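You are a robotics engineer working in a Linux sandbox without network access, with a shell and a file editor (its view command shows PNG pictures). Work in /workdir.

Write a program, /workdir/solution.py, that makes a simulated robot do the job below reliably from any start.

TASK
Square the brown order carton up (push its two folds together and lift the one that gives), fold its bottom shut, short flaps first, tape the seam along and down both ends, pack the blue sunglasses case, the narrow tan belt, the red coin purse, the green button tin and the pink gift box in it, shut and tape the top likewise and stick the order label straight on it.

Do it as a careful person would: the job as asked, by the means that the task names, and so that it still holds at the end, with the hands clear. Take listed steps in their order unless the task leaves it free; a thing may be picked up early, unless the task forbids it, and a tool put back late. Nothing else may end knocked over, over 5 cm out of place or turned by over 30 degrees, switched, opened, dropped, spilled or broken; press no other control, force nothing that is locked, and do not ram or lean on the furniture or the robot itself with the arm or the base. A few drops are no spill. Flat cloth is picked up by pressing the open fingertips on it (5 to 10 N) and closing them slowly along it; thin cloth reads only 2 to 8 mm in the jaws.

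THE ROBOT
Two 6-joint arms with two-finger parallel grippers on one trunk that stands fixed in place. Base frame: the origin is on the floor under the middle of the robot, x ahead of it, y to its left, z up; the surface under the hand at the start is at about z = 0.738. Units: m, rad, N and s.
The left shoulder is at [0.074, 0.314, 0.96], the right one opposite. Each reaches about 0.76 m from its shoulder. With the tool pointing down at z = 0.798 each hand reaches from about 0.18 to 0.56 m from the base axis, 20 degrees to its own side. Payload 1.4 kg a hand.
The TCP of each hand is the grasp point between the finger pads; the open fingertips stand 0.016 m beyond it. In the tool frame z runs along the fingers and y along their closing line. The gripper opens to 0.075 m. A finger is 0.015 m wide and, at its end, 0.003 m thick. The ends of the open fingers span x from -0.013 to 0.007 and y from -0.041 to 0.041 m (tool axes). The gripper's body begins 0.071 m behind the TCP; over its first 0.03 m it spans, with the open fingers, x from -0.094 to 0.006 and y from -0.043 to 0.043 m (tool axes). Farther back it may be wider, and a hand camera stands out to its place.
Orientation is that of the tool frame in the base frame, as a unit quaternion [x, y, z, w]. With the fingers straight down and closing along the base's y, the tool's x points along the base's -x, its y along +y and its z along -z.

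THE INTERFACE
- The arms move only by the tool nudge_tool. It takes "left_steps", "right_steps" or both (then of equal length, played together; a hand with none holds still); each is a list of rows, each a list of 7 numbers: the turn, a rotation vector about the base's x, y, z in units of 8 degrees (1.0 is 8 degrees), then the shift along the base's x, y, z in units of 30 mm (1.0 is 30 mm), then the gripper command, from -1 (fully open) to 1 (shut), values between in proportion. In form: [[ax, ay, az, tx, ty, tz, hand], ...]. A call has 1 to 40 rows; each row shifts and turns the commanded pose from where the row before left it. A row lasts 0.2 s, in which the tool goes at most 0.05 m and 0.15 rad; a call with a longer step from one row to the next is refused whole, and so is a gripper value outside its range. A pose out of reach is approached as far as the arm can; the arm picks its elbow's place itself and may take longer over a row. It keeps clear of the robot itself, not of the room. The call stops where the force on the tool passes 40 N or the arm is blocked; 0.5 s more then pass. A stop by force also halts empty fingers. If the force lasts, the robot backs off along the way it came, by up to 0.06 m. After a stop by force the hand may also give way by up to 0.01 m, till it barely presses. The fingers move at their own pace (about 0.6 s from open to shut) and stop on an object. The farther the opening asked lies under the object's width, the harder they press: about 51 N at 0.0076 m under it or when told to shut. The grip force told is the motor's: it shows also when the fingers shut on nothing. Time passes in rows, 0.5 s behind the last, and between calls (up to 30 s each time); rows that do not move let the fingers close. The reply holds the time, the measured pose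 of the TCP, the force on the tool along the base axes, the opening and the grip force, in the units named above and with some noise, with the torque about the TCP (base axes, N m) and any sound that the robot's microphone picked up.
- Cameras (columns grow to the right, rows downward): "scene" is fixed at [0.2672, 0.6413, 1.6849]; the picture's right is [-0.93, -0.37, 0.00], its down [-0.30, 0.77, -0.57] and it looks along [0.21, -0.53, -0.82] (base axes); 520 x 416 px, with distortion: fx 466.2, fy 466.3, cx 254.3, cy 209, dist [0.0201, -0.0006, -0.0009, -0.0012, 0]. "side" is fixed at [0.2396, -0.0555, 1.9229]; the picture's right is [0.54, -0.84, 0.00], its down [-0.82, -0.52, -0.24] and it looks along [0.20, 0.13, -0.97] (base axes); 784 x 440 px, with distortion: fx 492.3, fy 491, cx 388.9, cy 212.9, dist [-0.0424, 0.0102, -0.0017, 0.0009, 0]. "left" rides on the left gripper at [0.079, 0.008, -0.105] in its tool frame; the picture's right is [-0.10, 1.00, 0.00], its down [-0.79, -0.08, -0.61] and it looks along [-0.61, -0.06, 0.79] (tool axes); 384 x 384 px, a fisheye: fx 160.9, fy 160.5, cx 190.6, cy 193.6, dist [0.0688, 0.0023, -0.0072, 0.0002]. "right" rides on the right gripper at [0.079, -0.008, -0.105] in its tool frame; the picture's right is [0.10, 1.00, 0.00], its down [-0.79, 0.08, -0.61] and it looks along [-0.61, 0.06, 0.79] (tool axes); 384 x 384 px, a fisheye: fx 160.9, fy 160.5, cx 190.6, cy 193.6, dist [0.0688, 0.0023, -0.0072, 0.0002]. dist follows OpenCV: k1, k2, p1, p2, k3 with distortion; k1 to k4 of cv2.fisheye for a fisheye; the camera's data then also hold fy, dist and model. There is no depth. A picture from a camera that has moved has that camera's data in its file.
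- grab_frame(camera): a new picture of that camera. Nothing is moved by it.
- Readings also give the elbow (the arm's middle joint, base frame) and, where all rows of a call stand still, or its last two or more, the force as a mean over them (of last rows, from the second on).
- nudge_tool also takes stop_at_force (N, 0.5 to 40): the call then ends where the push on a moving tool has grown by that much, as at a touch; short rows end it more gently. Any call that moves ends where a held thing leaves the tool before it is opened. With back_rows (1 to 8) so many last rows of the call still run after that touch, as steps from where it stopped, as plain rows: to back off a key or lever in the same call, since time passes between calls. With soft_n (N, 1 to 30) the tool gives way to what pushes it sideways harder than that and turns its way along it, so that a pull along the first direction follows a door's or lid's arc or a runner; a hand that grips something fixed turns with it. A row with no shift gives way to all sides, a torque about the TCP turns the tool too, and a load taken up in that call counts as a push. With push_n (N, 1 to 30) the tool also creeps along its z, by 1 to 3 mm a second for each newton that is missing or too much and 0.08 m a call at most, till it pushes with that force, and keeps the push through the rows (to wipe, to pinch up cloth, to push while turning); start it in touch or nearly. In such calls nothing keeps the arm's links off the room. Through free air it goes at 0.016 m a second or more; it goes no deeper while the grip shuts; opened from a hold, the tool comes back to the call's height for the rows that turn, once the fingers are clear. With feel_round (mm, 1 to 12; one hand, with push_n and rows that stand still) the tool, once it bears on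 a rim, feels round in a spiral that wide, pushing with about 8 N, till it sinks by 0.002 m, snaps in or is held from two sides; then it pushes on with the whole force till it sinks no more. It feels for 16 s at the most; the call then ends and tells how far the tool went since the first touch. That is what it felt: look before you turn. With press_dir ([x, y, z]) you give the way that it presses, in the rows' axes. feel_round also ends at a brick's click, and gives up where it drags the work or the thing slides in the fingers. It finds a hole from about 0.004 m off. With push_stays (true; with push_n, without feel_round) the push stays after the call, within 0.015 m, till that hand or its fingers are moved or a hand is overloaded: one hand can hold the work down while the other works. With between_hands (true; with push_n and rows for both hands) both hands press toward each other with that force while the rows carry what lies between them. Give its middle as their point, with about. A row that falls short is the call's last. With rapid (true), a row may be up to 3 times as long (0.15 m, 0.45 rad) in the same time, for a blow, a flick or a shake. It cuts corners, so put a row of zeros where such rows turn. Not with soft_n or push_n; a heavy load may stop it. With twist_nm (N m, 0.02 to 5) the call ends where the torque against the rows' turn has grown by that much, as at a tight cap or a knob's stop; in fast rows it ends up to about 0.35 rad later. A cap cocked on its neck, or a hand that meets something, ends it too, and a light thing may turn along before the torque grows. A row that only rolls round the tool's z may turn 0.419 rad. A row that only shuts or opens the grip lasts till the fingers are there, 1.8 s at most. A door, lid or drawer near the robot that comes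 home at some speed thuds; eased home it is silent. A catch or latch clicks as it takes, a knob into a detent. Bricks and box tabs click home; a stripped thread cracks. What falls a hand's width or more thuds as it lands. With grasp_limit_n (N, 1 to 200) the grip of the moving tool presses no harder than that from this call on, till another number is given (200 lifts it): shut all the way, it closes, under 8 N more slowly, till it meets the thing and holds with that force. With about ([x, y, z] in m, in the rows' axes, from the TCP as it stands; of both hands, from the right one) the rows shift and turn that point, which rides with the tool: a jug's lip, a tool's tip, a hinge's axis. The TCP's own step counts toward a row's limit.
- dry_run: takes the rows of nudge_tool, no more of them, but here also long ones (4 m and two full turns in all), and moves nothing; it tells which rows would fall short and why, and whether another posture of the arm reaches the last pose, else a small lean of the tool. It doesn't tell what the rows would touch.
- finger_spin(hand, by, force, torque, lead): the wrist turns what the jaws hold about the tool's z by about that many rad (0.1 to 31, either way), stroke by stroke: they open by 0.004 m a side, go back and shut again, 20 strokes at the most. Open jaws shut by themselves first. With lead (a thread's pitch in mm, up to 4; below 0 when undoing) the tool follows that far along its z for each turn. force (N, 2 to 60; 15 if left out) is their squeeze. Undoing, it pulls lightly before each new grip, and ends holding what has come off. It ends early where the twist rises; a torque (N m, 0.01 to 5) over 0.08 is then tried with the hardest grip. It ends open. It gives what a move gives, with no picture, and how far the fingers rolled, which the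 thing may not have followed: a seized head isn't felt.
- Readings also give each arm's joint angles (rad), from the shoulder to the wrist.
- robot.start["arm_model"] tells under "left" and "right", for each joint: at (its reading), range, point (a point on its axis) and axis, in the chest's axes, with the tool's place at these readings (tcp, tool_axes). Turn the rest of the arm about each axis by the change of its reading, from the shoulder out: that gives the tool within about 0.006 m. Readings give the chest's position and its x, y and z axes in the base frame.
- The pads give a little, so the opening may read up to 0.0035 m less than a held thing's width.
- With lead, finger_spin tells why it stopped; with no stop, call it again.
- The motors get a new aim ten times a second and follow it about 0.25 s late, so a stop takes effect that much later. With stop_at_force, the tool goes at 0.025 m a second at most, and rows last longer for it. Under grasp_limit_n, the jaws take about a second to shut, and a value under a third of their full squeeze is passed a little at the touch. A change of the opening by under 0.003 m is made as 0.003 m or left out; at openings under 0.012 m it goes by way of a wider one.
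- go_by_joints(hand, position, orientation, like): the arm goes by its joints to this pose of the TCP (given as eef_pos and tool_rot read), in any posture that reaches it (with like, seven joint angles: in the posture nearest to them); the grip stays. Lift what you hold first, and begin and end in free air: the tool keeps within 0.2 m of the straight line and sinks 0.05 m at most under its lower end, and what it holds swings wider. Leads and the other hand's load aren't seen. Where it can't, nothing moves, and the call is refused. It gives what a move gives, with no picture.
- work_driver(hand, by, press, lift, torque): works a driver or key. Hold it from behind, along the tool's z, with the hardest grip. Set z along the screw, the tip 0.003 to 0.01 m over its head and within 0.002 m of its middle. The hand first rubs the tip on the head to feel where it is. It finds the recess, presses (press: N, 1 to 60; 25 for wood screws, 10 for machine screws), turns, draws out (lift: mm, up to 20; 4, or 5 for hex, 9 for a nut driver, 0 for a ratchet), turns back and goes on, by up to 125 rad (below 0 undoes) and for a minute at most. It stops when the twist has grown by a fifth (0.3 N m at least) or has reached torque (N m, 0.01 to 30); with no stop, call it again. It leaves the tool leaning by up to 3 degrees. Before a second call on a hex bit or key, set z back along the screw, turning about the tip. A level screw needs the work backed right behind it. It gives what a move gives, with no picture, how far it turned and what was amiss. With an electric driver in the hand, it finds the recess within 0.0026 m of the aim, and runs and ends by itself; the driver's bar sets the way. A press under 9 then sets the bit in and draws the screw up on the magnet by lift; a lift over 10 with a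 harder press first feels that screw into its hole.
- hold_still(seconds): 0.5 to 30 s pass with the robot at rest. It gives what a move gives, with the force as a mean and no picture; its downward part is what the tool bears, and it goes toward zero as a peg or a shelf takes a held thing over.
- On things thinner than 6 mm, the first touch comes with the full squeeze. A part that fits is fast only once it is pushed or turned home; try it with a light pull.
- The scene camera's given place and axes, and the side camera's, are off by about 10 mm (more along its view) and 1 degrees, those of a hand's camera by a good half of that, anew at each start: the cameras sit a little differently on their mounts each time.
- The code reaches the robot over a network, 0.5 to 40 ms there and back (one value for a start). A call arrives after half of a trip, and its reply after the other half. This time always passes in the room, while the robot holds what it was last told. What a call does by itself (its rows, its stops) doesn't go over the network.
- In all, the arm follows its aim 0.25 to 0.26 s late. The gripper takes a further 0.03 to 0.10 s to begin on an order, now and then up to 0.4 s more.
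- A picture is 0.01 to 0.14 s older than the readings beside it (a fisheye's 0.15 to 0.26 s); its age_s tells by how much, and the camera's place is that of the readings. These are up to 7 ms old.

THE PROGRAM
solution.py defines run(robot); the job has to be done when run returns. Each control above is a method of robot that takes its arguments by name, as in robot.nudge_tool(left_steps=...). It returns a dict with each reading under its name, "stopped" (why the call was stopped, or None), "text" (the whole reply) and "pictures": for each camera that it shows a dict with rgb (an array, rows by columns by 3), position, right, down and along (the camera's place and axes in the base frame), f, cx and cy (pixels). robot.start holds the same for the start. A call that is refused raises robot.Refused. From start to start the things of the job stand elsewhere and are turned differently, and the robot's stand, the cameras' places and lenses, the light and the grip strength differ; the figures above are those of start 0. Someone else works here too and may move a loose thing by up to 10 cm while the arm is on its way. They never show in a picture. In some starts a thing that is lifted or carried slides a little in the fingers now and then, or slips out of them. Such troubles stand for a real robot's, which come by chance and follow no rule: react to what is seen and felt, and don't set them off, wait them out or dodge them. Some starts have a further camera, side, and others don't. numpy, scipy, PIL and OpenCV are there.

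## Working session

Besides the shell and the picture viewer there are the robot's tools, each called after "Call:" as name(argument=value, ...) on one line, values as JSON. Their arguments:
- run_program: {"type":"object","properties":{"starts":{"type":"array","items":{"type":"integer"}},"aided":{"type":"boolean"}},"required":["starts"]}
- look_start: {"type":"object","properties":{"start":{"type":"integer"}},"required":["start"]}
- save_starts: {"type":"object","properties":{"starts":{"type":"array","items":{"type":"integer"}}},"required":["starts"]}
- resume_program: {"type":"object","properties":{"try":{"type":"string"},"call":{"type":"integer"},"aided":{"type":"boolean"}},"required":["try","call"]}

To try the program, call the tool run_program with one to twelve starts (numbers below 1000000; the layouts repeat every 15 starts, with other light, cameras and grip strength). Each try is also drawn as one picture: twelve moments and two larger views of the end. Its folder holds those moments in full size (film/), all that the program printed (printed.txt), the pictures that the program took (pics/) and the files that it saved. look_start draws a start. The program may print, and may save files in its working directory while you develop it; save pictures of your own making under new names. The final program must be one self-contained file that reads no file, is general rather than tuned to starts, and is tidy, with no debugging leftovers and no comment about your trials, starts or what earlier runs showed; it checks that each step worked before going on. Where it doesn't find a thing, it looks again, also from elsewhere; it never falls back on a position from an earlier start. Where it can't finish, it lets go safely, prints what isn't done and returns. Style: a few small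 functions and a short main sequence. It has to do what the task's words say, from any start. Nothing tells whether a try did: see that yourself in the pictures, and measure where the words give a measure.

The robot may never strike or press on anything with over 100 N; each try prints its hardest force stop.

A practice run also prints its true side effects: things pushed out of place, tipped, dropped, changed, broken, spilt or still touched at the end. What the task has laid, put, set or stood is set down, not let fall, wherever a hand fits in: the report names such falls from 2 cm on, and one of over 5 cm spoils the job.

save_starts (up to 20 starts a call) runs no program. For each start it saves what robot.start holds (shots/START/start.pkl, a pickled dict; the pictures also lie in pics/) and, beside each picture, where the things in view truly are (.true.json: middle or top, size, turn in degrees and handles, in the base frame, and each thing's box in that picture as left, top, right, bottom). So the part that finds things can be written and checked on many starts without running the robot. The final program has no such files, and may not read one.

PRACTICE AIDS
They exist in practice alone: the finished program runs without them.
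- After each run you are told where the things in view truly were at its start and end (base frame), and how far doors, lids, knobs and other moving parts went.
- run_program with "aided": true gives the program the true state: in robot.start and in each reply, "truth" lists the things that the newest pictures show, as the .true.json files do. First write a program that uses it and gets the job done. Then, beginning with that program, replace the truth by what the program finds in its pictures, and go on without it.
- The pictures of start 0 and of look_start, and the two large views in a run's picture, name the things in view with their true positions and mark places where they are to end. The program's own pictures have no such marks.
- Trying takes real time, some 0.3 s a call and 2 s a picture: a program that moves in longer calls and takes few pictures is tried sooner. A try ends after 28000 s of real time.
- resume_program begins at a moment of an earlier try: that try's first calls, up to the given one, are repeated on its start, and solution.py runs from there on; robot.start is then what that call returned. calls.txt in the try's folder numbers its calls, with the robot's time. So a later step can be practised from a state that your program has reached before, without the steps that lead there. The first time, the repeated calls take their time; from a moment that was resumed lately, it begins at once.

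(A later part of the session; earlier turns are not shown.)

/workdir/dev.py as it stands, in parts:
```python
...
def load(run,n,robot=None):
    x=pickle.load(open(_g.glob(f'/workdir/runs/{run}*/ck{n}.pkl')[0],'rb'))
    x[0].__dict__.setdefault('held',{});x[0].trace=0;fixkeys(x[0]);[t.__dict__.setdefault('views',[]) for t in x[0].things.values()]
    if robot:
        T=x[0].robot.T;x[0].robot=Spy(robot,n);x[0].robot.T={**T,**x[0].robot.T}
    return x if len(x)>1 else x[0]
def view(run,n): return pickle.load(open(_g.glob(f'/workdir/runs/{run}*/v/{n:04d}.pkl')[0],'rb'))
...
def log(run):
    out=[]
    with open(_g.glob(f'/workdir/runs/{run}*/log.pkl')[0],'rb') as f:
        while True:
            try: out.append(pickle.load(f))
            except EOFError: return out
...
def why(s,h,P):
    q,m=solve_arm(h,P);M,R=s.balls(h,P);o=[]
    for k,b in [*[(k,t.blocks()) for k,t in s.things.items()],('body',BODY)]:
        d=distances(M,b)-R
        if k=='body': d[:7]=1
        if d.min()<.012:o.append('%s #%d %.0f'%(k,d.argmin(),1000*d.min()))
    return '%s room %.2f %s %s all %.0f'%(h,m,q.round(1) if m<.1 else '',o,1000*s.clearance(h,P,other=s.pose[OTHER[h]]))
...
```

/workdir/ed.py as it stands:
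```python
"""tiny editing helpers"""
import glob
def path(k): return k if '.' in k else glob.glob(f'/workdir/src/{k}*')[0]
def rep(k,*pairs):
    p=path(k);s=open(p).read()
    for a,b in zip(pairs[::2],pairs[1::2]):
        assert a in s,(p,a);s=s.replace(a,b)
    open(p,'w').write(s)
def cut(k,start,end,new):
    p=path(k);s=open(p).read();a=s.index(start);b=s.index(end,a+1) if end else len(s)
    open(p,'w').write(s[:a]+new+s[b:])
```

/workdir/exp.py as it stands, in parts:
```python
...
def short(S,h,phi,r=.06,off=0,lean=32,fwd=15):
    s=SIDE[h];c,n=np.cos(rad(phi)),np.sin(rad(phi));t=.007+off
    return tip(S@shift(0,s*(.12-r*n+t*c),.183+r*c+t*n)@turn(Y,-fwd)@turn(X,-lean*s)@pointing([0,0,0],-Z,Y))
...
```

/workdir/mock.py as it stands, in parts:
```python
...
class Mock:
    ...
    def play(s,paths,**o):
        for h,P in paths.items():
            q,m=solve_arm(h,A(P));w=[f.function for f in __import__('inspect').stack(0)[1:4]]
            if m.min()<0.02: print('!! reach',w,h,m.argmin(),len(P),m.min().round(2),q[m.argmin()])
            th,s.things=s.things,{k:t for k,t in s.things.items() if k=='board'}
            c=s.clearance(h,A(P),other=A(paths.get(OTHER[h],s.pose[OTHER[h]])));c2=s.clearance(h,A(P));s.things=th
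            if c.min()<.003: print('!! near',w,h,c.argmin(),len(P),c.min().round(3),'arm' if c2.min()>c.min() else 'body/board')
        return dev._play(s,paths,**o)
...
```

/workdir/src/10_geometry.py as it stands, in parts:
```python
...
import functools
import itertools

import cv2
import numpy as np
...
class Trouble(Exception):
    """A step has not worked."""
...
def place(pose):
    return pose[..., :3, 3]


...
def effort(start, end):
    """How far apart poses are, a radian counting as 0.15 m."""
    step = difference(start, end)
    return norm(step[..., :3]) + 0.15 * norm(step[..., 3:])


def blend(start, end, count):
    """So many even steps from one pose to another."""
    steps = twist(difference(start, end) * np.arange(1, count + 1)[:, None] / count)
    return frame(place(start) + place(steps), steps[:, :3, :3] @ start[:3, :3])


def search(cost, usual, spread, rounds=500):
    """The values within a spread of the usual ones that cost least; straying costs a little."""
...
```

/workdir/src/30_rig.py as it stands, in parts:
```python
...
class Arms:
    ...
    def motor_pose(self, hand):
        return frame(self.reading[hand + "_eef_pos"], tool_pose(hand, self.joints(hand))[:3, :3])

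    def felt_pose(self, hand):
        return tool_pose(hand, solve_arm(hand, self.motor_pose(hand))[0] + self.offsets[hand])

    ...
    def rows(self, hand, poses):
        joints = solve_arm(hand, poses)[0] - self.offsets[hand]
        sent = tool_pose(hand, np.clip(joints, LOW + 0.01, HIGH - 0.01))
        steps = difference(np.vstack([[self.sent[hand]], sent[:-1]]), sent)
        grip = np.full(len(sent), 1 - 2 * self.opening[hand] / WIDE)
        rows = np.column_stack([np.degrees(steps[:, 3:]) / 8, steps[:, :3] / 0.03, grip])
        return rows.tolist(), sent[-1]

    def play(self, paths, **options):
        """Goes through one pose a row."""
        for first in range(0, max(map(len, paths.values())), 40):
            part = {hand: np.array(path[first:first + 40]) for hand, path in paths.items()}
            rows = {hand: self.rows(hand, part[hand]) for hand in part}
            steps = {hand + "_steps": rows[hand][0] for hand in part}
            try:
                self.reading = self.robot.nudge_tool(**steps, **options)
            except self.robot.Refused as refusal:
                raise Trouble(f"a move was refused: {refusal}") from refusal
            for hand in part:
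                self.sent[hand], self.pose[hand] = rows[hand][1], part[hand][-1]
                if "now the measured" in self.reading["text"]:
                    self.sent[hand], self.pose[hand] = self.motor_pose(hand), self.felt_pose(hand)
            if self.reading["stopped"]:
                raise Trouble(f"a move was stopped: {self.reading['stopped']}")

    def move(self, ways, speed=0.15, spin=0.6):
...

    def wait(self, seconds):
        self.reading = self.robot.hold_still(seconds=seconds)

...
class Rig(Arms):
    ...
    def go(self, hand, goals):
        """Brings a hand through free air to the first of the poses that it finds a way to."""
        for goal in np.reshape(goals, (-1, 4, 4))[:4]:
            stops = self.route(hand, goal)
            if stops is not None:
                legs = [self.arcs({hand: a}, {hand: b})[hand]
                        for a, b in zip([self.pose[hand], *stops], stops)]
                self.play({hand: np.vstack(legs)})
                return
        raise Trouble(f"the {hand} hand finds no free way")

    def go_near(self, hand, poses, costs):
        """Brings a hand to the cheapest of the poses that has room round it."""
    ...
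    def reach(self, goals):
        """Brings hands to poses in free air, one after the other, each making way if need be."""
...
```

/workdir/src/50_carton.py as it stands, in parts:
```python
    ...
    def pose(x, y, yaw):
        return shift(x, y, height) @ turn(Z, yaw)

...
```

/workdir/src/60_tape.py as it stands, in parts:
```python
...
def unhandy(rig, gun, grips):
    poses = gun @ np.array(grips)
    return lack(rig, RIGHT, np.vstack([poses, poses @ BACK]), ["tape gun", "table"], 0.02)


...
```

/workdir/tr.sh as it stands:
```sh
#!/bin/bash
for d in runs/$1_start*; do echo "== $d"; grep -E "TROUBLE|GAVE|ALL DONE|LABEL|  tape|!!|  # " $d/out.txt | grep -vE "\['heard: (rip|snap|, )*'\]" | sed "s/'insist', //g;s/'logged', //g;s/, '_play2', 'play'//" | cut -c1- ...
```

```bash
cd /workdir && ./tr.sh 100; grep -h "out of reach" -r runs/*/out.txt | cut -c1-400 | tail -20; cat mock.py | head -120
```

```text
== runs/100_start103
LABEL [ 1. 47.  1.] yaw 0 tilt 0 [0.84, 0.841]
ALL DONE
== runs/100_start104
!! reach 465 left 5 6 -0.02 [0.01  1.201 0.389 1.525 1.798 1.625]
!! reach 466 left 0 27 -0.01 [0.02  1.197 0.408 1.475 1.789 1.514]
  # 466 ['left hand out of reach, approached as far as the arm can: row 1 (row 1: joint 4 at its end (1 is at the shoulder); short by 0.009 m and 0.122 rad)']
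  # 472 ["left hand out of reach, approached as far as the arm can: row 16 (row 16: the arm can't take that pose from this posture; short by 0.01 m and 0.017 rad)", 'stop
TROUBLE 472 a move was stopped: stopped in row 17 (left hand): the force on the tool passed its limit at 44 N (the readings are from after the stop); the commanded pose i
LABEL [ 3. 42.  1.] yaw -1 tilt 0 [0.847, 0.848]
ALL DONE
== runs/100_start18
TROUBLE 50 the tray is not to be seen ['map_table', 'add', 'find']
GAVE UP the tray is not to be seen
== runs/100_start90
LABEL [-1. 43.  1.] yaw -3 tilt 0 [0.842, 0.843]
ALL DONE
== runs/100_start91
LABEL [-4. 43. -0.] yaw -2 tilt 0 [0.848, 0.849]
ALL DONE
== runs/100_start92
LABEL [ 2. 42. -0.] yaw -1 tilt 0 [0.841, 0.842]
ALL DONE
== runs/100_start94
LABEL [-0. 46. -0.] yaw -3 tilt 0 [0.852, 0.853]
ALL DONE
== runs/100_start95
  [0.00]  [0.96]TROUBLE 439 the button tin is no longer where it was ['pack', 'take', 'recheck']
LABEL [ 2. 44. -0.] yaw 0 tilt 0 [0.839, 0.84]
ALL DONE
== runs/100_start96
TROUBLE 529 the tray is not in the fingers ['return_tray', 'drag_tray', 'take']
  # 546 ['stopped in row 6 (left hand): the held thing left the tool; the commanded pose is now the measured one']
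TROUBLE 546 a move was stopped: stopped in row 6 (left hand): the held thing left the tool; the commanded pose is now the measured one ['return_tray', 'drag_tray', 'move'
TROUBLE 795 the tape has gaps ['tape_shut']
LABEL [-2. 41.  1.] yaw -1 tilt 0 [0.839, 0.84]
ALL DONE
== runs/100_start97
!! reach 427 left 5 6 0.01 [-0.386  1.154  0.471  1.36   1.518 -0.423]
LABEL [-4. 47. -0.] yaw 1 tilt 0 [0.854, 0.855]
ALL DONE
== runs/100_start98
!! reach 727 right 23 24 -0.1 [ 0.104  0.985  0.995  1.636  0.652 -0.342]
LABEL [ 0. 43.  1.] yaw -0 tilt 0 [0.845, 0.846]
!! reach 741 right 0 12 -0.06 [ 0.022  0.878  1.066  1.598  0.676 -0.376]
ALL DONE
== runs/100_start99
  # 644 ['stopped in row 6 (right hand): the held thing left the tool; the commanded pose is now the measured one']
TROUBLE 644 a move was stopped: stopped in row 6 (right hand): the held thing left the tool; the commanded pose is now the measured one ['use_gun', 'sight_gun', 'reach', 
  # 662 ['stopped in row 6 (right hand): the force on the tool passed its limit at 61 N (the readings are from after the stop); the commanded pose is now the measured one
TROUBLE 662 a move was stopped: stopped in row 6 (right hand): the force on the tool passed its limit at 61 N (the readings are from after the stop); the commanded pose i
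LABEL [-0. 40. -0.] yaw -3 tilt 0 [0.851, 0.852]
ALL DONE
  # 544 ['right hand out of reach, approached as far as the arm can: row 16 (row 16: the arm would meet the other arm; short by 0.006 m and 0.017 rad)']
  # 466 ['left hand out of reach, approached as far as the arm can: row 1 (row 1: joint 4 at its end (1 is at the shoulder); short by 0.009 m and 0.122 rad)']
  # 472 ["left hand out of reach, approached as far as the arm can: row 16 (row 16: the arm can't take that pose from this posture; short by 0.01 m and 0.017 rad)", 'stopped in row 17 (left hand): the force on the tool passed its limit at 44 N (the readings are from after the stop); the commanded pose is now the measured one']
"""kinematics-only stand-in, to check reach and routes offline"""
import dev
from dev import *
_take=dev.take;_crease=dev.crease;_look_at=dev.look_at
class Mock:
    class Refused(Exception): pass
    def __init__(s,poses): s.P=dict(poses);s.g={h:.075 for h in HANDS};s.t=0;s.n=0;s.now={};s.T={};s.start=s.read()
    def read(s):
        r=dict(text='',stopped=None,time=s.t,heard='rip')
        for h in HANDS: r.update({h+'_eef_pos':place(s.P[h]),h+'_joint angles':np.insert(solve_arm(h,s.P[h])[0],2,0),h+'_wrist_force':[0,9*SIDE[h],5],h+'_wrist_torque':[0,0,0],h+'_finger_gap':s.g[h]})
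        return r
    def nudge_tool(s,**k):
        s.n+=1
        for h in HANDS:
            for r in map(A,k.get(h+'_steps',[])):
                assert norm(r[3:6])*.03<=.05 and rad(norm(r[:3])*8)<=.15,r
                s.P[h]=frame(place(s.P[h])+.03*r[3:6],Rotation.from_rotvec(rad(8*r[:3])).as_matrix()@s.P[h][:3,:3]);s.g[h]=max((1-r[6])*WIDE/2,getattr(s,'w',0))
        s.t+=.5+.2*max(len(k.get(h+'_steps',[])) for h in HANDS);return s.read()
    def hold_still(s,seconds): s.t+=seconds;s.n+=1;return s.read()
def mocked(rig):
    fixkeys(rig)
    rig.__dict__.setdefault("held",{});rig.things["tray"].shape=tray_shape();rig.offsets={h:np.zeros(6) for h in HANDS};rig.sent=dict(rig.pose);rig.robot=Mock(rig.pose);rig.reading=rig.robot.start
    [t.__dict__.setdefault("views",[]) for t in rig.things.values()]
    Rig.look=lambda s,*h:[];dev.spot=lambda *a:True
    def play(s,paths,**o):
        for h,P in paths.items():
            q,m=solve_arm(h,A(P));w=[f.function for f in __import__('inspect').stack(0)[1:4]]
            if m.min()<0.02: print('!! reach',w,h,m.argmin(),len(P),m.min().round(2),q[m.argmin()])
            th,s.things=s.things,{k:t for k,t in s.things.items() if k=='board'}
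            c=s.clearance(h,A(P),other=A(paths.get(OTHER[h],s.pose[OTHER[h]])));c2=s.clearance(h,A(P));s.things=th
            if c.min()<.003: print('!! near',w,h,c.argmin(),len(P),c.min().round(3),'arm' if c2.min()>c.min() else 'body/board')
        return dev._play(s,paths,**o)
    def take(rig,h,n,g,w,*a): rig.robot.w=w;return _take(rig,h,n,g,w,*a)
    dev.take=take;dev.way_up=lambda *a:0;dev.has_become=lambda rig,s,p:[rig.things.__setitem__("carton",Thing(s,p)),_look_at(rig,p,carton_outlooks(rig,p))];dev.contrast=lambda *a:np.ones(3);dev.look_at=lambda *a:_look_at(*a) or [type("V",(),dict(hide=lambda *a:0))()]
    def crease(rig,f,a,*m): rig.move({h:f(h,rig.things['carton'].pose,a[h]) for h in HANDS});return _crease(rig,f,a,*m)
    dev.crease=crease;Arms.play=play;return rig
```

```bash
cd /workdir && grep -nE "^ *(46[4-9]|47[0-3])\b" runs/100_start104/calls.txt | cut -c1-260; cat tmp/l.py | head -30; ./py tmp/l.py 100_start104 464 473
```

```text
464:464 818.4 s nudge_tool
465:465 820.1 s nudge_tool
466:466 823.3 s nudge_tool
467:467 824.4 s nudge_tool
468:468 825.4 s hold_still
469:469 825.4 s grab_frame
470:470 826.4 s hold_still
471:471 826.4 s grab_frame
472:472 834.1 s nudge_tool
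473:473 834.1 s grab_frame
"""l.py RUN a b : per move: fingertip (carton frame) commanded, error, force; flap angles; true carton"""
from dev import *
import glob
run,a,b=sys.argv[1],int(sys.argv[2]),int(sys.argv[3])
cks=sorted(int(os.path.basename(f)[2:-4]) for f in glob.glob(f'runs/{run}/ck*.pkl'));rig=load(run,max(c for c in cks if c<=max(a,cks[0])))
vs=sorted(int(os.path.basename(f)[:-4]) for f in glob.glob(f'runs/{run}/v/*.pkl'))
T={};mm=lambda v:str((A(v)*1000).round().astype(int).tolist()).replace(',','')
for e in log(run):
    T.update(e['truth'])
    if not a<=e['n']<=b: continue
    nx=[v for v in vs if v>e["n"]];C=view(run,nx[0] if nx else vs[-1]).things['carton'].pose;Ct=true_pose(T,'carton',C);Ct=rig.gauge@Ct;o=[]
    for h in HANDS:
        P=FINGERTIP
        if len(sys.argv)>4 and h==RIGHT: P=inverse(SECOND_GRIP)@ROLLER
        o.append('%s%s F%s'%(h[0].upper(),mm(place(inverse(C@TOP)@e['felt'][h]@P)),mm(A(e['r'][h+'_wrist_force'])@C[:3,:3]/1000)))
    print(e['n'],*o,' '.join(''.join(w[0] for w in k.split())+'=%d'%t['now'] for k,t in sorted(e['truth'].items()) if 'now' in t and abs(t['now'])>2.9 and abs(t['now']-90)>1 and k not in('back wall','right wall')),'| C',mm(place(inverse(C)@Ct)),mm(deg(difference(C,Ct)[3:])/1000))
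464 L[328 -162 -92] F[1 -4 -1] R[-190 18 177] F[0 0 0] lw=87 | C [0 0 -1] [0 0 2]
465 L[308 -177 2] F[-1 2 0] R[-190 18 177] F[0 0 -1] lw=87 | C [0 0 -1] [0 0 2]
466 L[308 -177 2] F[1 1 0] R[-190 18 177] F[-1 -1 0] lw=87 | C [0 0 -1] [0 0 2]
467 L[308 -178 2] F[0 0 -1] R[-184 34 172] F[-1 -2 1] lw=87 | C [0 0 -1] [0 0 2]
472 L[312 -157 -103] F[0 -1 8] R[-183 32 171] F[0 -1 0] lw=87 | C [1 -2 -1] [0 0 2]
```

```bash
cd /workdir && cat src/25_things.py | sed -n 1,262p
```

```text
# ---------------------------------------------------------------- what things look like

# Hue (degrees), saturation and brightness, each from and to, once the table has its usual green.
COLOURS = {"table": (85, 175, 0.09, 0.35, 0.15, 1), "card": (15, 72, 0.2, 1, 0.1, 1),
           "white": (0, 360, 0, 0.12, 0.52, 1), "paper": (0, 360, 0, 0.1, 0.74, 1),
           "grey": (0, 360, 0, 0.17, 0.15, 0.72), "scarlet": (340, 378, 0.53, 1, 0.1, 1),
           "red": (340, 378, 0.3, 1, 0.12, 1), "amber": (18, 62, 0.45, 1, 0.15, 1),
           "tan": (10, 45, 0.33, 1, 0.15, 1), "green": (80, 160, 0.25, 1, 0.12, 1),
           "blue": (195, 255, 0.22, 1, 0.08, 1), "pink": (280, 374, 0.035, 0.55, 0.2, 1)}
TABLE_GREEN = (0.59, 0.71, 0.61)

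LENGTH, WIDTH, WALL, FLAP, CARD, SLIT = 0.24, 0.17, 0.102, 0.085, 0.003, 0.006
TOP, END = shift(z=(WALL + CARD) / 2), LENGTH / 2 + CARD
OPEN, AJAR, SHUT = (0, 0), (90, 54), (90, 90)
TRAY, TRAY_FLOOR, FEEDER_HEIGHT, LABEL = (0.21, 0.28), 0.004, 0.075, np.array([0.114, 0.076])
GUN_HEIGHT, HANDLE_Y = 0.029, -0.015
ROLL, ROLLER, ROLLER_RADIUS = shift(0.04, 0.011), shift(0.143, -0.047), 0.012
ON_ROLLER = pointing(0 * X, Y, -X) @ inverse(ROLLER)
# Colour, plan (two sides or a diameter), height and the radius of the edges.
GOODS = {"sunglasses case": ("blue", (0.135, 0.048), 0.034, 0.015),
         "belt": ("tan", (0.056,), 0.028, 0.003), "coin purse": ("red", (0.072, 0.046), 0.024, 0.009),
         "button tin": ("green", (0.051,), 0.023, 0.003),
         "gift box": ("pink", (0.048, 0.048), 0.026, 0.002)}

# Blocks are (pose, size). Marks are (colour, weight, points), a weight below 0 for "not this";
# marks on edges also have the normals of both faces, and count only where they are the outline.
Shape = collections.namedtuple("Shape", "blocks marks")


class Thing:
    """Something on the table, where it was last seen or put."""

    def __init__(self, shape, pose):
        self.shape, self.pose, self.home = shape, pose, None
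        self.views, self.score = [], 0.0

    def blocks(self):
        return [(self.pose @ pose, size) for pose, size in self.shape.blocks]

    def edges(self):
        return edge_points(self.shape.blocks, 4)


def edge_points(blocks, count):
    return np.vstack([apply(pose, outline(size[:2], -size[2] / 2, size[2] / 2, count=count))
                      for pose, size in blocks])


def distances(points, blocks):
    """How far each point lies outside the nearest of the blocks."""
    nearest = np.ones(points.shape[:-1])
    for pose, size in blocks:
        beyond = abs((points - place(pose)) @ pose[:3, :3]) - np.array(size) / 2
        nearest = np.minimum(nearest, norm(np.maximum(beyond, 0)) + np.minimum(beyond.max(-1), 0))
    return nearest


def outline(plan, *heights, grown=0.0, count=6):
    """Points round a rectangle or a circle at each of the heights."""
    side = np.column_stack([np.linspace(-1, 1, count, endpoint=False), -np.ones(count)])
    ring = np.vstack([side, -side, side[:, ::-1] * [-1, 1], side[:, ::-1] * [1, -1]])
    ring = (unit(ring) if len(plan) == 1 else ring) * (np.array(plan) / 2 + grown)
    return np.vstack([np.insert(ring, 2, z, axis=1) for z in heights])


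def contour_marks(colour, blocks):
    """Marks just within and just beyond the outer edges of blocks."""
    hull = ConvexHull(edge_points(blocks, 1))
    normals, found = hull.equations[:, :3], []
    for (face, corner), neighbour in np.ndenumerate(hull.neighbors):
        if face < neighbour and normals[face] @ normals[neighbour] < 0.95:
            a, b = hull.points[np.delete(hull.simplices[face], corner)]
            found += [(point, normals[face], normals[neighbour])
                      for point in np.linspace(a, b, 2 + int(norm(b - a) / 0.04))[1:-1]
                      if distances(point, blocks) < 0.005]
    points, *faces = np.swapaxes(found, 0, 1)
    return [(colour, weight, points + beyond * unit(sum(faces)), *faces)
            for weight, beyond in ((1, -0.005), (-1, 0.003))]


def flat_shape():
    plan = (WALL + 2 * FLAP, LENGTH + WIDTH)
    return Shape([(shift(z=CARD), (*plan, 2 * CARD))],
                 [("card", 1, outline(plan, CARD, grown=-0.003, count=10)),
                  ("card", -1, outline(plan, CARD, grown=0.012))])


def carton_shape(lower=OPEN, upper=OPEN):
    """Walls and flaps about the middle, x along the seam; each end's short and long flap angle."""
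    short_sides, long_sides = plates = [], []
    for quarter in range(4):
        long = quarter % 2
        across, along = (WIDTH, LENGTH) if long else (LENGTH, WIDTH)
        wall = turn(Z, 90 * quarter) @ shift((across + CARD) / 2) @ turn(Y, -90)
        plates[long].append((wall, (WALL, along + CARD, CARD)))
        for end, angles in ((1, upper), (-1, lower)):
            hinge = shift(end * (WALL / 2 - 0.005 * (not long))) @ turn(Y, -end * angles[long])
            plates[long].append((wall @ hinge @ shift(end * FLAP / 2), (FLAP, along - SLIT, CARD)))
    return Shape(short_sides + long_sides,
                 contour_marks("card", short_sides) + contour_marks("card", long_sides))


def good_shape(colour, plan, height, radius):
    sides = outline(plan, max(radius, 0.4 * height), height - radius, grown=-0.003)
    step = np.arange(len(sides)) % 6
    return Shape([(shift(z=height / 2), (plan[0], plan[-1], height))],
                 [(colour, 2, sides[(step != 3) & ((step > 0) | (radius < 0.005))]),
                  (colour, -1, outline(plan, 0.6 * height, grown=0.007 + height / 2 - radius))]
                 + (colour == "pink") * [("scarlet", -2, sides)])


def gun_shape():
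    """The tape gun on its side, x from the handle to the head."""
    handle = shift(-0.082, HANDLE_Y)
    return Shape([(handle, (0.131, 0.022, 0.03)), (ROLL, (0.1, 0.1, 0.056)),
                  (shift(0.122, -0.025), (0.064, 0.075, 0.056))],
                 [("red", 1, apply(handle, outline((0.131, 0.022), -0.01, 0.01, grown=-0.002))),
                  ("red", 1, apply(ROLL, outline((0.068,), 0.028))),
                  ("amber", 1, apply(ROLL, outline((0.098,), 0.026)))])


def tape_shape():
    """The standing gun's tape about the roller, as seen from ahead: up to the roll and round it."""
    path = np.vstack([apply(ROLLER, np.linspace((-0.012, -0.003, 0), (-0.05, 0.065, 0), 8)),
                      place(ROLL @ turn(Z, np.arange(-150, -29, 15)) @ shift(0.051))])
    return Shape([], [("amber", weight, apply(ON_ROLLER, np.vstack([path + z * Z, path - z * Z])))
                      for weight, z in ((1, 0.021), (-1, 0.028))])


def label_shape(pose=np.eye(4)):
    return Shape([(pose, (*LABEL, 0))],
                 [("white", weight, apply(pose, outline(LABEL, 0, grown=-0.003 * weight, count=10)))
                  for weight in (1, -1)])


def feeder_shape():
    """The feeder about its label's middle, x from the label's free end inward."""
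    body, plan = shift(0.026), (0.118, 0.12)
    rim = apply(body, outline(plan, 0, grown=-0.007, count=10))
    return Shape([(body @ shift(z=-FEEDER_HEIGHT / 2), (*plan, FEEDER_HEIGHT))],
                 [("paper", 2, outline(LABEL, 0, grown=-0.003, count=10)),
                  ("paper", -1, outline(LABEL, 0, grown=0.003, count=10)),
                  ("grey", 1, rim[rim[:, 0] > -0.025]), ("table", -1, rim)])


def tray_shape(laden=True):
    return Shape([(shift(z=0.006), (*TRAY, 0.012))] + laden * [(shift(z=0.02), (0.18, 0.25, 0.036))],
                 [("table", -1, outline(TRAY, 0.008, grown=-0.003)),
                  ("card", -1, outline(TRAY, 0.008, grown=-0.015)),
                  ("table", 1, outline(TRAY, 0.006, grown=0.012))])


def board_shape():
    """The instruction board about the middle of its foot; it leans back along x."""
    face, plan = turn(Y, -70) @ shift(0.21), (0.42, 0.42)
    foot = np.linspace((0, -0.2, 0), (0, 0.2, 0), 15)
    beside = outline(plan, 0, grown=0.012, count=14)
    return Shape([(face @ shift(z=-0.04), (0.44, 0.44, 0.08))],
                 [("white", 1, foot + [0.003, 0, 0.008]), ("table", 1, foot - 0.008 * X),
                  ("white", 1, apply(face, outline(plan, 0, grown=-0.006))),
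                  ("table", -3, apply(face, outline(plan, 0, grown=-0.03))),
                  ("table", 1, apply(face, beside[abs(beside[:, 0] + 0.14) < 0.06]))])


def table_shape():
    """The table top about the middle of its near edge."""
    edge = np.linspace((0, -0.45, 0), (0, 0.45, 0), 30)
    return Shape([(shift(0.5, 0, -0.2), (1.0, 2.0, 0.4))],
                 [("table", 1, edge + 0.008 * X), ("table", -1, edge - 0.012 * X)])


# ---------------------------------------------------------------- finding things in pictures

def table_colour(views):
    pixels = np.vstack([view.rgb[view.clear > 0][::7] for view in views]).astype(float)
    green = (pixels[:, 1] > 1.05 * pixels[:, [0, 2]].max(1)) & (pixels[:, 1] > 80)
    if green.sum() < 200:
        raise Trouble(f"the {views[0].hand} camera does not show the table")
    return np.median(pixels[green], 0)


def colour_mask(view, colour):
    balanced = [np.interp(view.rgb[..., c], [0, view.green[c], 255], [0, TABLE_GREEN[c], 1])
                for c in range(3)]
    hsv = cv2.cvtColor(np.dstack(balanced).astype(np.float32), cv2.COLOR_RGB2HSV)
    low, high = COLOURS[colour][::2], COLOURS[colour][1::2]
    hsv[..., 0] = (hsv[..., 0] - low[0]) % 360 + low[0]
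    mask = ((hsv >= low) & (hsv <= high)).all(-1).astype(np.float32)
    return cv2.morphologyEx(mask, cv2.MORPH_CLOSE, np.ones((3, 3)))


@functools.lru_cache(120)
def evidence(view, colour, wanted, blur):
    """For each pixel, how much it speaks for (up to 1) or against (down to -1) a mark on it."""
    if blur > 1:
        return cv2.GaussianBlur(evidence(view, colour, wanted, 1), None, blur)
    mask = colour_mask(view, colour)
    wrong = cv2.GaussianBlur(1 - mask if wanted else mask, None, 0.9)
    return (wanted - wrong ** 2) * view.clear


def agreement(views, shape, poses, blur=1):
    """How well the pictures bear out each of the poses: 1 at best."""
    total, seen = 0, 1e-9
    for colour, weight, points, *faces in shape.marks:
        for view in views:
            pixels = view.pixels(apply(poses, points)).astype(np.float32)
            found = cv2.remap(evidence(view, colour, weight > 0, blur), pixels, None,
                              cv2.INTER_LINEAR)
            in_view = 0.15 + 0.85 * cv2.remap(view.clear, pixels, None, cv2.INTER_NEAREST)
            if faces:
                sight = apply(inverse(poses), place(view.pose)[None]) - points
                counts = dot(sight, faces[0]) * dot(sight, faces[1]) < 0
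                found, in_view = found * counts, in_view * counts
            total += abs(weight) * found.mean(-1)
            seen += max(weight, 0) * in_view.mean(-1)
    return total / seen


def strip_colours(view, face, start, end):
    """The colours of a strip along a face's x and those beside it, as logarithms of the table's."""
    x, y = np.meshgrid(np.arange(start, end, 0.004), np.outer((0.008, 0.015, 0.035, 0.045), (-1, 1)))
    pixels = view.pixels(apply(face, np.dstack([x, y, 0 * x]))).astype(np.float32)
    colours = cv2.remap(cv2.blur(view.rgb, (3, 3)), pixels, None, cv2.INTER_LINEAR)
    return np.log((colours.reshape(2, 4, -1, 3).mean(1) + 1) / view.green)


def contrast(view, face, start, end):
    """How much that strip stands out, bit by bit."""
    return np.ptp(strip_colours(view, face, start, end), axis=0).max(1)


def displaced(pose, changes):
    """A pose shifted and turned in level axes that share its heading, and sheared in its own."""
    level = frame(place(pose)) @ turn(Z, heading(pose))
    shear = np.eye(4) + changes[..., 6, None, None] * np.outer((1, 0, 0, 0), (0, 1, 0, 0))
    return level @ twist(changes[..., :6]) @ inverse(level) @ pose @ shear


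def on_table(reach, degrees, height=0.0, shear=0.0):
    """The spread of a thing that stands on a level surface."""
    return np.array([reach, reach, height, 0, 0, np.radians(degrees), shear])


def fit(views, shape, guess, spread, count=1500):
    """The pose within the spread of a guess that suits the pictures best, and how well.

    Many rivals are refined side by side, and the poorer ones drop out one after the other.
    """
    trials = spread * RANDOM.uniform(-1, 1, (1, count, 7)) * np.linspace(0, 20, count).clip(0, 1)[:, None]
    step = np.minimum(spread, [0.03, 0.03, 0.02, 0.3, 0.3, 0.3, 0.3])
    for scale in np.geomspace(1, 0.02, 30):
        blur = 6 if scale > 0.7 else 3 if scale > 0.35 else 1
        scores = agreement(views, shape, displaced(guess, np.vstack(trials)), blur)
        scores = scores.reshape(trials.shape[:2]) - (abs(trials) > spread)[..., :3].any(-1)
        rivals = np.argsort(-scores.max(0))[:int(1 + scale * count ** 0.5)]
        best = trials[scores.argmax(0)[rivals], rivals]
        trials = best + scale * step * RANDOM.uniform(-1, 1, (8 + 50 // len(best), *best.shape))
        trials[0] = best
    return displaced(guess, best[0]), scores.max()
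```

```bash
cd /workdir && cp -r src old/src_before_ctx_last 2>/dev/null; cat > tmp/e.py <<'EOF'
from ed import *
rep('30','''            for hand in part:
                self.sent[hand], self.pose[hand] = rows[hand][1], part[hand][-1]
                if "now the measured" in self.reading["text"]:
                    self.sent[hand], self.pose[hand] = self.motor_pose(hand), self.felt_pose(hand)
            if self.reading["stopped"]:
                raise Trouble(f"a move was stopped: {self.reading['stopped']}")
''','''            short = re.search(r"(\\w+) hand out of reach.*?row (\\d+)", self.reading["text"])
            last = int(short[2]) - 1 if short else -1
            for hand in part:
                self.sent[hand], self.pose[hand] = rows[hand][1][last], part[hand][last]
                if "now the measured" in self.reading["text"] or (short and short[1] == hand):
                    self.sent[hand], self.pose[hand] = self.motor_pose(hand), self.felt_pose(hand)
            if self.reading["stopped"]:
                raise Trouble(f"a move was stopped: {self.reading['stopped']}")
            if max(effort(self.pose[hand], part[hand][-1]) for hand in part) > 0.03:
                raise Trouble("a pose is out of reach")
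''','''        return rows.tolist(), sent[-1]''','''        return rows.tolist(), sent''',
'''    def wait(self, seconds):''','''    def retally(self, hand):
        """Corrects the sum of the rows sent, which drifts, by where the free hand has come to."""
        measured = self.motor_pose(hand)
        steps = 3 if effort(self.sent[hand], measured) < 0.015 else 1
        self.sent[hand] = blend(self.sent[hand], measured, steps)[0]

    def wait(self, seconds):''',
'''                self.play({hand: np.vstack(legs)})
                return
''','''                self.play({hand: np.vstack(legs)})
                if hand not in self.held:
                    self.retally(hand)
                return
''')
rep('10','import itertools\n','import itertools\nimport re\n')
EOF
./py tmp/e.py; cat tmp/sync2.py; ./py tmp/sync2.py 100 | head -40
```

```text
from dev import *
import glob
for d in sorted(sum([glob.glob(f'runs/{r}_start*') for r in sys.argv[1:]],[])):
  run=d[5:];L=log(run);vs={int(os.path.basename(f)[:-4]) for f in glob.glob(f'runs/{run}/v/0*.pkl')}
  for h in HANDS:
    E=A([difference(e['sent'][h],frame(e['r'][h+'_eef_pos'],tool_pose(h,np.delete(e['r'][h+'_joint angles'],2))[:3,:3]))*np.r_[[1000]*3,[57.3]*3] for p,e in zip(L,L[1:]) if e['n']+2 in vs and not np.allclose(p['sent'][h],e['sent'][h])])
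    P=np.array_split(E,5)
    print(run[-7:],h[0],len(E),*[np.median(p[:,:3],0).round().astype(int) for p in P],'rot',np.median(P[0][:,3:],0).round(1),np.median(P[-1][:,3:],0).round(1),'sd',np.mean([p.std(0) for p in P],0).round(1))
tart103 l 73 [ 0  0 -1] [ 0 -1 -2] [-1 -1 -2] [-4  0 -1] [-3 -1  0] rot [-0.2 -0.  -0.3] [ 0.2 -0.1  0. ] sd [1.2 1.3 1.6 0.3 0.3 0.3]
tart103 r 68 [0 0 0] [0 1 2] [1 2 3] [0 2 5] [-1  3  3] rot [ 0.1 -0.1 -0. ] [-0.2  0.2  0.1] sd [1.1 1.8 1.5 0.3 0.3 0.3]
tart104 l 66 [0 0 0] [ 1 -1 -1] [ 2 -1  1] [-3 -1 -4] [-6 -1 -4] rot [ 0.1 -0.1 -0.1] [ 0.3 -0.4  0.2] sd [1.5 1.1 1.8 0.4 0.5 0.4]
tart104 r 67 [ 0  0 -1] [ 1  2 -1] [ 2  3 -2] [ 0  3 -3] [-1  3 -3] rot [-0.1  0.1  0.1] [ 0.2 -0.3 -0.7] sd [1.  1.  1.1 0.4 0.4 0.3]
start18 l 55 [0 0 0] [1 0 0] [0 0 0] [0 0 1] [1 0 0] rot [ 0.  -0.2 -0.1] [-0.  -0.  -0.1] sd [0.8 0.8 0.8 0.4 0.3 0.3]
start18 r 31 [1 0 0] [ 0 -1  0] [0 0 0] [0 0 0] [0 0 0] rot [-0.   0.2  0.1] [-0.1 -0.   0. ] sd [0.6 0.8 0.8 0.3 0.2 0.3]
start90 l 71 [2 0 0] [1 0 0] [0 0 2] [ 0 -1  2] [ 0 -2  1] rot [-0.1 -0.1 -0.2] [0.  0.1 0. ] sd [1.  1.1 1.3 0.3 0.4 0.3]
start90 r 66 [0 0 0] [-1  0 -1] [ 0 -2  0] [-1 -2 -1] [-3 -3 -1] rot [-0. -0.  0.] [-0.2 -0.   0.1] sd [1.  0.9 1.2 0.3 0.3 0.2]
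start91 l 71 [ 0  0 -1] [ 2 -1 -2] [ 1  1 -3] [ 2  1 -2] [ 3  1 -1] rot [-0.  -0.2 -0.2] [-0.1 -0.1 -0.1] sd [1.  1.  1.2 0.3 0.2 0.3]
start91 r 66 [1 0 0] [1 1 1] [1 0 1] [1 0 1] [1 2 1] rot [-0.1  0.   0.1] [-0.   0.1  0. ] sd [1.  1.  1.1 0.3 0.3 0.3]
start92 l 62 [ 0  0 -1] [ 1  0 -1] [2 0 0] [ 2 -1 -1] [ 4  0 -1] rot [ 0.1  0.1 -0.1] [ 0.2 -0.1 -0.1] sd [0.8 0.9 1.1 0.4 0.3 0.3]
start92 r 65 [0 0 0] [ 0  2 -1] [ 0  3 -2] [ 0  4 -2] [ 3  5 -3] rot [ 0.1  0.  -0. ] [-0.  0.  0.] sd [0.8 0.8 0.9 0.3 0.3 0.3]
start94 l 73 [ 0  0 -1] [ 0  1 -2] [ 0  1 -1] [ 0 -1 -1] [0 0 0] rot [-0.1 -0.1 -0.1] [-0.2 -0.   0.1] sd [0.8 0.9 1.  0.4 0.3 0.3]
start94 r 68 [0 0 0] [-1 -1  1] [ 1 -1  2] [ 3 -2  3] [ 4 -1  2] rot [-0.1  0.1  0.1] [ 0.2  0.2 -0.4] sd [0.8 0.9 1.1 0.3 0.3 0.3]
start95 l 67 [0 0 0] [ 0 -2  1] [-1 -2  0] [ 0 -2  0] [-1 -1 -1] rot [-0.3  0.1 -0.1] [-0.1  0.   0. ] sd [1.  0.7 1.  0.4 0.4 0.3]
start95 r 67 [0 1 0] [-1  2  1] [0 1 1] [0 2 1] [-1  2  0] rot [-0.2 -0.1  0.2] [-0.1  0.   0.1] sd [0.9 0.8 1.  0.3 0.4 0.3]
start96 l 89 [ 0  0 -1] [-1  0  0] [-2  0  1] [-1  0  0] [-1  2 -2] rot [-0.   0.1  0. ] [0.3 0.2 0. ] sd [0.9 0.8 1.1 0.4 0.3 0.3]
start96 r 96 [ 1 -1 -1] [-1  0  0] [-2  0  0] [0 1 1] [1 1 0] rot [-0.1  0.1  0.1] [ 0.1 -0.2  0.2] sd [1.  0.9 1.  0.4 0.3 0.3]
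start97 l 70 [1 0 0] [ 0 -1  1] [0 0 1] [-1  1  1] [1 2 0] rot [ 0.   0.  -0.1] [0.2 0.2 0. ] sd [1.  1.  1.3 0.3 0.3 0.3]
start97 r 65 [1 0 0] [1 1 0] [-1  2  0] [-2  2  2] [-3  2  2] rot [ 0.1  0.2 -0.1] [ 0.1  0.2 -0.2] sd [0.9 1.  0.9 0.3 0.3 0.3]
start98 l 71 [1 0 0] [-1 -1 -1] [-1 -2  0] [-3 -3 -1] [-5 -2 -1] rot [ 0.  -0.1 -0.2] [-0.1  0.4  0.4] sd [0.6 0.9 1.3 0.4 0.4 0.3]
start98 r 66 [1 1 0] [1 1 1] [1 2 2] [1 1 2] [1 0 2] rot [0.2 0.  0.1] [0.2 0.1 0. ] sd [0.9 1.  1.  0.4 0.3 0.3]
start99 l 75 [-1  0 -1] [-1 -2  0] [-1 -2  1] [ 0 -2 -1] [ 2 -6  1] rot [ 0.1  0.  -0.2] [-0.2  0.1  0.2] sd [1.1 1.4 1.5 0.4 0.3 0.3]
start99 r 81 [2 0 0] [2 0 2] [ 1 -2  2] [ 1 -1  1] [ 1 -1  1] rot [-0.   0.1 -0. ] [-0.3  0.2  0.2] sd [1.4 1.4 1.3 0.4 0.3 0.3]
```

```bash
cd /workdir && cat tmp/tray.py; ./py tmp/tray.py 100 | cut -c1-200; grep -n "" runs/100_start99/out.txt | sed -n '/644/,$p' | head -50 | cut -c1-260
```

```text
from dev import *
import glob,re
for d in sorted(sum([glob.glob(f'runs/{r}_start*') for r in sys.argv[1:]],[])):
    run=d[5:]
    try: L=log(run);R=load(run,32)
    except Exception: continue
    txt=open(d+'/out.txt').read();T={};ns=[int(n)+2 for n in re.findall(r'\]  see (\d+) tray',txt)]
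    for e in L:
        T.update(e['truth'])
        if e['n'] in ns:
            v=view(run,e['n']-2);P=R.gauge@true_pose({**T,**v.truth},'tray',v.things['tray'].pose);G=inverse(P)@e['felt'][LEFT]
            print(run,e['n'],'gap %.1f'%(1000*e['r']['left_finger_gap']),'tip',(1000*place(G@FINGERTIP)).round(),'z',G[:3,2].round(2),'cmd z %.0f'%(1000*place(inverse(P)@e['pose'][LEFT]@FINGERTIP)[2]),'F',A(e['r']['left_wrist_force']).round(),'q',solve_arm(LEFT,e['felt'][LEFT])[0].round(1))
100_start103 383 gap 2.6 tip [107.  41.   7.] z [ 0.   -0.21 -0.98] cmd z 4 F [-4. -2.  6.] q [-0.4  1.3  0.7  1.   1.5 -0.3]
100_start103 514 gap 2.7 tip [ 73. 144.   3.] z [ 0. -0. -1.] cmd z 3 F [ 0.  0. -0.] q [-0.3  0.5  2.2  0.4  1.6  1.4]
100_start90 374 gap 2.6 tip [-103.  -39.    6.] z [ 0.    0.2  -0.98] cmd z 4 F [ 2. -0.  2.] q [-0.1  0.9  1.4  0.8  1.8  1.6]
100_start90 505 gap 2.6 tip [-105.   91.    5.] z [ 0. -0. -1.] cmd z 3 F [1. 2. 2.] q [-0.6  0.6  1.9  0.6  1.6  1.1]
100_start91 363 gap 2.3 tip [-103.   40.    2.] z [ 0.   -0.21 -0.98] cmd z 4 F [ 0. -0.  0.] q [ 0.1  0.8  1.6  0.6  1.5 -0.5]
100_start91 494 gap 2.7 tip [ 41. 138.   1.] z [-0.  0. -1.] cmd z 3 F [-0. -0.  0.] q [-0.4  0.8  1.6  0.7  1.6  0.4]
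100_start94 383 gap 2.6 tip [ -78. -140.    3.] z [-0. -0. -1.] cmd z 3 F [-0. -0.  2.] q [-0.7  0.6  1.9  0.6  1.6  1.4]
100_start94 514 gap 2.6 tip [ -72. -142.    2.] z [ 0. -0. -1.] cmd z 3 F [-1. -0.  0.] q [-0.5  0.5  2.2  0.5  1.6 -1.4]
100_start96 397 gap 2.4 tip [-107.  -36.    4.] z [ 0.  0. -1.] cmd z 3 F [3. 2. 4.] q [-0.7  0.8  1.6  0.7  1.6  1.3]
100_start96 528 gap 0.0 tip [ -69. -135.    6.] z [ 0. -0. -1.] cmd z 3 F [-0.  0.  1.] q [-0.3  0.8  1.7  0.7  1.6  0.2]
100_start96 545 gap 2.4 tip [ -70. -131.    5.] z [ 0. -0. -1.] cmd z 3 F [-0. -0.  1.] q [-0.3  0.8  1.7  0.7  1.6  0.1]
100_start96 562 gap 2.4 tip [ -69. -137.    4.] z [-0.  0. -1.] cmd z 3 F [ 1. -0. -0.] q [-0.3  0.8  1.6  0.7  1.6  0.1]
100_start97 361 gap 2.4 tip [-107.  -40.    6.] z [-0.01  0.21 -0.98] cmd z 4 F [-3. -0.  1.] q [-0.2  0.9  1.4  0.8  1.8  1.4]
100_start97 492 gap 2.4 tip [-108.   52.    4.] z [ 0.  0. -1.] cmd z 3 F [0. 1. 4.] q [-0.6  0.6  1.9  0.6  1.6  1.1]
100_start98 362 gap 2.4 tip [-106.  -45.    4.] z [ 0. -0. -1.] cmd z 3 F [-2. -1.  1.] q [-0.3  0.9  1.4  0.8  1.6  1.2]
100_start98 493 gap 2.7 tip [ -70. -142.    4.] z [ 0. -0. -1.] cmd z 3 F [-0. -0.  1.] q [0.  0.7 1.8 0.7 1.6 0. ]
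100_start99 394 gap 2.4 tip [-66. 134.   4.] z [-0.  0. -1.] cmd z 3 F [ 1. -0.  6.] q [-0.2  0.6  2.   0.6  1.6 -1.9]
100_start99 525 gap 2.4 tip [ 77. 133.   1.] z [-0. -0. -1.] cmd z 3 F [3. 1. 2.] q [-0.7  0.7  1.8  0.7  1.6  0.7]
159:  # 644 ['stopped in row 6 (right hand): the held thing left the tool; the commanded pose is now the measured one']
160:  WHY goal right room 0.83  [] all 53 | from right room 0.56  ['tape gun #66 0'] all 53
161:TROUBLE 644 a move was stopped: stopped in row 6 (right hand): the held thing left the tool; the commanded pose is now the measured one ['use_gun', 'sight_gun', 'reach', '_go2', 'go', '_play2', '_play2', 'play']
162:644   state L[-1  1 -1] R[-1  0  1] | bbf=90 btf=53 ftf=47 ltf=90 rtf=88 [0.476, 0.093, 0.799] -23.0 90 roller [-215  363  -32] lam 68 tilt 49 inhand [  4 -92 -71] [ -87  -85 -102] Ltip [119 -92 222]
163:Trying again: a move was stopped: stopped in row 6 (right hand): the held thing left the tool; the commanded pose is now the measured one.
164:  see 652 carton 0.66  [0.433 0.017] 157 skew -5 moved 1 err [ 1  6 -1] [-0.  -0.  -1.7]
165:  see 658 tape gun 0.68  [ 0.432 -0.25 ] 266  moved 54 err [2 6 0] [ 0.  0. -1.]
166:  [0.99]  [0.99]  see 661 tape gun 0.79  [ 0.431 -0.25 ] 266  moved 1 err [1 6 0] [ 0.   0.  -0.2]
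167:  # 662 ['stopped in row 6 (right hand): the force on the tool passed its limit at 61 N (the readings are from after the stop); the commanded pose is now the measured one']
168:TROUBLE 662 a move was stopped: stopped in row 6 (right hand): the force on the tool passed its limit at 61 N (the readings are from after the stop); the commanded pose is now the measured one ['use_gun', 'take_gun', 'lift_gun', 'take', 'move', '_play2', '
169:662   state L[0 0 0] R[-1  1  5] | bbf=90 btf=53 fbf=90 ftf=47 lbf=89 ltf=90 rtf=88 [0.476, 0.093, 0.799] -23.0 90 
170:Trying again: a move was stopped: stopped in row 6 (right hand): the force on the tool passed its limit at 61 N (the readings are from after the stop); the commanded pose is now the measured one.
171:  see 669 carton 0.70  [0.434 0.016] 159 skew -3 moved 1 err [ 2  5 -1] [-0. -0.  0.]
172:  see 680 carton 0.70  [0.442 0.026] 159 skew -3 moved 1 err [ 1  5 -1] [-0.  -0.   0.5]
173:  see 686 tape gun 0.82  [ 0.429 -0.252] 266  moved 2 err [-1  5  0] [ 0.  0. -1.]
174:  [0.99]  [0.99]  see 689 tape gun 0.86  [ 0.43 -0.25] 266  moved 1 err [-1  6  0] [ 0.   0.  -0.3]
175:  [0.85]  see 697 tape 0.85  [ 0.593 -0.035] 160  moved 1 
176:  [0.71]  [0.71]  see 697 carton 0.69  [0.443 0.024] 158 skew -3 moved 2 err [ 2  4 -1] [-0. -0. -0.]
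177:  # 703 ['heard: rip']
178:  # 704 ['heard: rip, snap, rip']
179:  # 705 ['heard: rip']
180:  # 708 ['heard: rip']
181:  # 709 ['heard: rip']
182:  # 712 ['heard: rip, rip']
183:  # 713 ['heard: rip, rip']
184:  # 716 ['heard: rip']
185:  # 720 ['heard: rip']
186:  # 721 ['heard: snap, rip, snap, rip, snap, rip, rip']
187:  # 723 ['heard: snap']
188:729 DONE use_gun L[-1  0  0] R[ 2  1 -1] | btf=90 fbf=90 ftf=90 ltf=90 rbf=89 rtf=90 [0.483, 0.104, 0.799] -23.0 90 
189:CK 729 t=1307
190:  see 735 tape gun 0.78  [ 0.426 -0.252] 265  moved 4 err [0 4 0] [ 0.   0.  -1.6]
191:  [0.99]  [0.99]  see 738 tape gun 0.84  [ 0.426 -0.251] 267  moved 1 err [0 5 0] [0.  0.  0.1]
192:  see 751 tape gun 0.79  [ 0.421 -0.254] -52  moved 6 
193:  [0.74]  [0.76]  see 754 tape gun 0.77  [ 0.421 -0.254] -52  moved 0 err [-3  0  0] [ 0.   0.  -1.2]
194:  see 767 tape gun 0.79  [ 0.377 -0.376] -4  moved 5 err [-2 -4  0] [0.  0.  0.2]
195:767 DONE return_gun L[-2  1 -1] R[ 1  0 -1] | btf=90 fbf=90 ftf=90 ltf=90 rbf=89 rtf=90 [0.483, 0.104, 0.799] -23.0 90 
196:CK 767 t=1359
197:  see 773 carton 0.85  [0.439 0.023] 158 skew -3 moved 4 err [ 1  2 -1] [-0.  -0.  -0.4]
198:  see 784 carton 0.74  [0.449 0.015] 88 skew -3 moved 10 err [ 0  4 -1] [-0.   0.  -0.7]
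199:784 DONE bring_carton L[0 0 0] R[0 0 0] | btf=90 ftf=90 lbf=89 ltf=90 lw=87 rtf=90 [0.549, 0.012, 0.799] -92.0 90 
200:CK 784 t=1395
201:787 DONE look_at L[ 0 -1  1] R[ 0  0 -1] | bbf=90 btf=90 ftf=90 lbf=89 ltf=90 lw=87 rtf=90 [0.549, 0.012, 0.799] -92.0 90 
202:CK 787 t=1399
203:790 DONE look_at L[ 0 -1  1] R[-2  1  0] | btf=90 ftf=90 lbf=89 ltf=90 lw=87 rtf=90 [0.549, 0.012, 0.799] -92.0 90 
204:CK 790 t=1402
205:790 DONE tape_shut L[ 0 -1  1] R[-2  1  0] | btf=90 ftf=90 lbf=89 ltf=90 lw=87 rtf=90 [0.549, 0.012, 0.799] -92.0 90 
206:CK 790 t=1402
207:STEP 17 taking the label
208:  see 796 label feeder 0.95  [ 0.311 -0.535] 10  moved 3 err [ 7  4 -1] [0.  0.  0.6]
```

```bash
cd /workdir && cat > tmp/q.py <<'EOF'
from dev import *
run='100_start99'
import glob
cks=sorted(int(os.path.basename(f)[2:-4]) for f in glob.glob(f'runs/{run}/ck*.pkl'));print(cks)
rig=load(run,max(c for c in cks if c<=644))
for n in (661,689):
    v=view(run,n);home=rig.things['tape gun'].home;rig.things=v.things;rig.opening[RIGHT]=.06
    g=rig.things['tape gun'];g.home=home
    for G in (FIRST_GRIP,SECOND_GRIP):
        print(n,unhandy(rig,g.pose,[G]),why(rig,RIGHT,g.pose@G),'|',why(rig,RIGHT,g.pose@G@BACK))
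for e in log(run):
    if 658<=e['n']<=662: print(e['n'],place(e['felt'][RIGHT]),e['r']['right_wrist_force'],e['r']['text'][-300:])
print(place(g.pose@SECOND_GRIP))
EOF
./py tmp/q.py; ls runs/100_start99/v | sed -n '/066/p'
```

```text
[32, 79, 104, 123, 185, 267, 289, 306, 309, 312, 337, 362, 379, 406, 427, 448, 469, 490, 511, 537, 556, 608, 729, 767, 784, 787, 790, 802, 826]
661 0.04668544125855769 right room 0.06 [0.3 0.7 1.7 0.9 1.9 2. ] ['carton #51 -27', 'table #12 10', 'tape gun #21 11'] all -27 | right room -0.01 [0.4 0.6 1.6 1.2 1.9 2.1] [] all 19
661 0.011921583619681058 right room 0.69  ['carton #36 8', 'table #18 9'] all 8 | right room 0.42  [] all 29
689 0.03650300158650997 right room 0.06 [0.3 0.7 1.8 0.8 1.9 2. ] ['carton #51 -17', 'table #12 10', 'tape gun #21 11'] all -17 | right room -0.01 [0.4 0.6 1.6 1.1 1.9 2.1] [] all 28
689 0 right room 0.70  ['table #18 9'] all 9 | right room 0.43  [] all 42
659 [ 0.422 -0.19   0.849] [1.1, 0.7, -0.2] ht_gripper_force: 0.1
right_joint angles: [0.471, 0.696, 0.0, 1.459, 1.105, 1.775, -0.911]
right_elbow: [0.2289, -0.2141, 1.1622]
right joints allow a turn about the tool's z of: [3.142, -1.047]
chest position: [0.0001, -0.0001, 0.9601]
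chest axes: [[1.0, 0.0, 0.0], [0.0, 1.0, 0.0], [0.0, 0.0, 1.0]]
662 [ 0.419 -0.201  0.814] [-0.7, 1.2, 5.1] osition: [0.0, -0.0001, 0.9601]
chest axes: [[1.0, 0.0, 0.0002], [0.0, 1.0, 0.0], [-0.0002, 0.0, 1.0]]
stops so far: 1, the hardest at 61 N
stopped in row 6 (right hand): the force on the tool passed its limit at 61 N (the readings are from after the stop); the commanded pose is now the measured one
[ 0.417 -0.213  0.773]
0661.pkl
0661.png
0663.png
0666.pkl
0666.png
0669.pkl
0669.png
fit0661.png
fit0669.png
```

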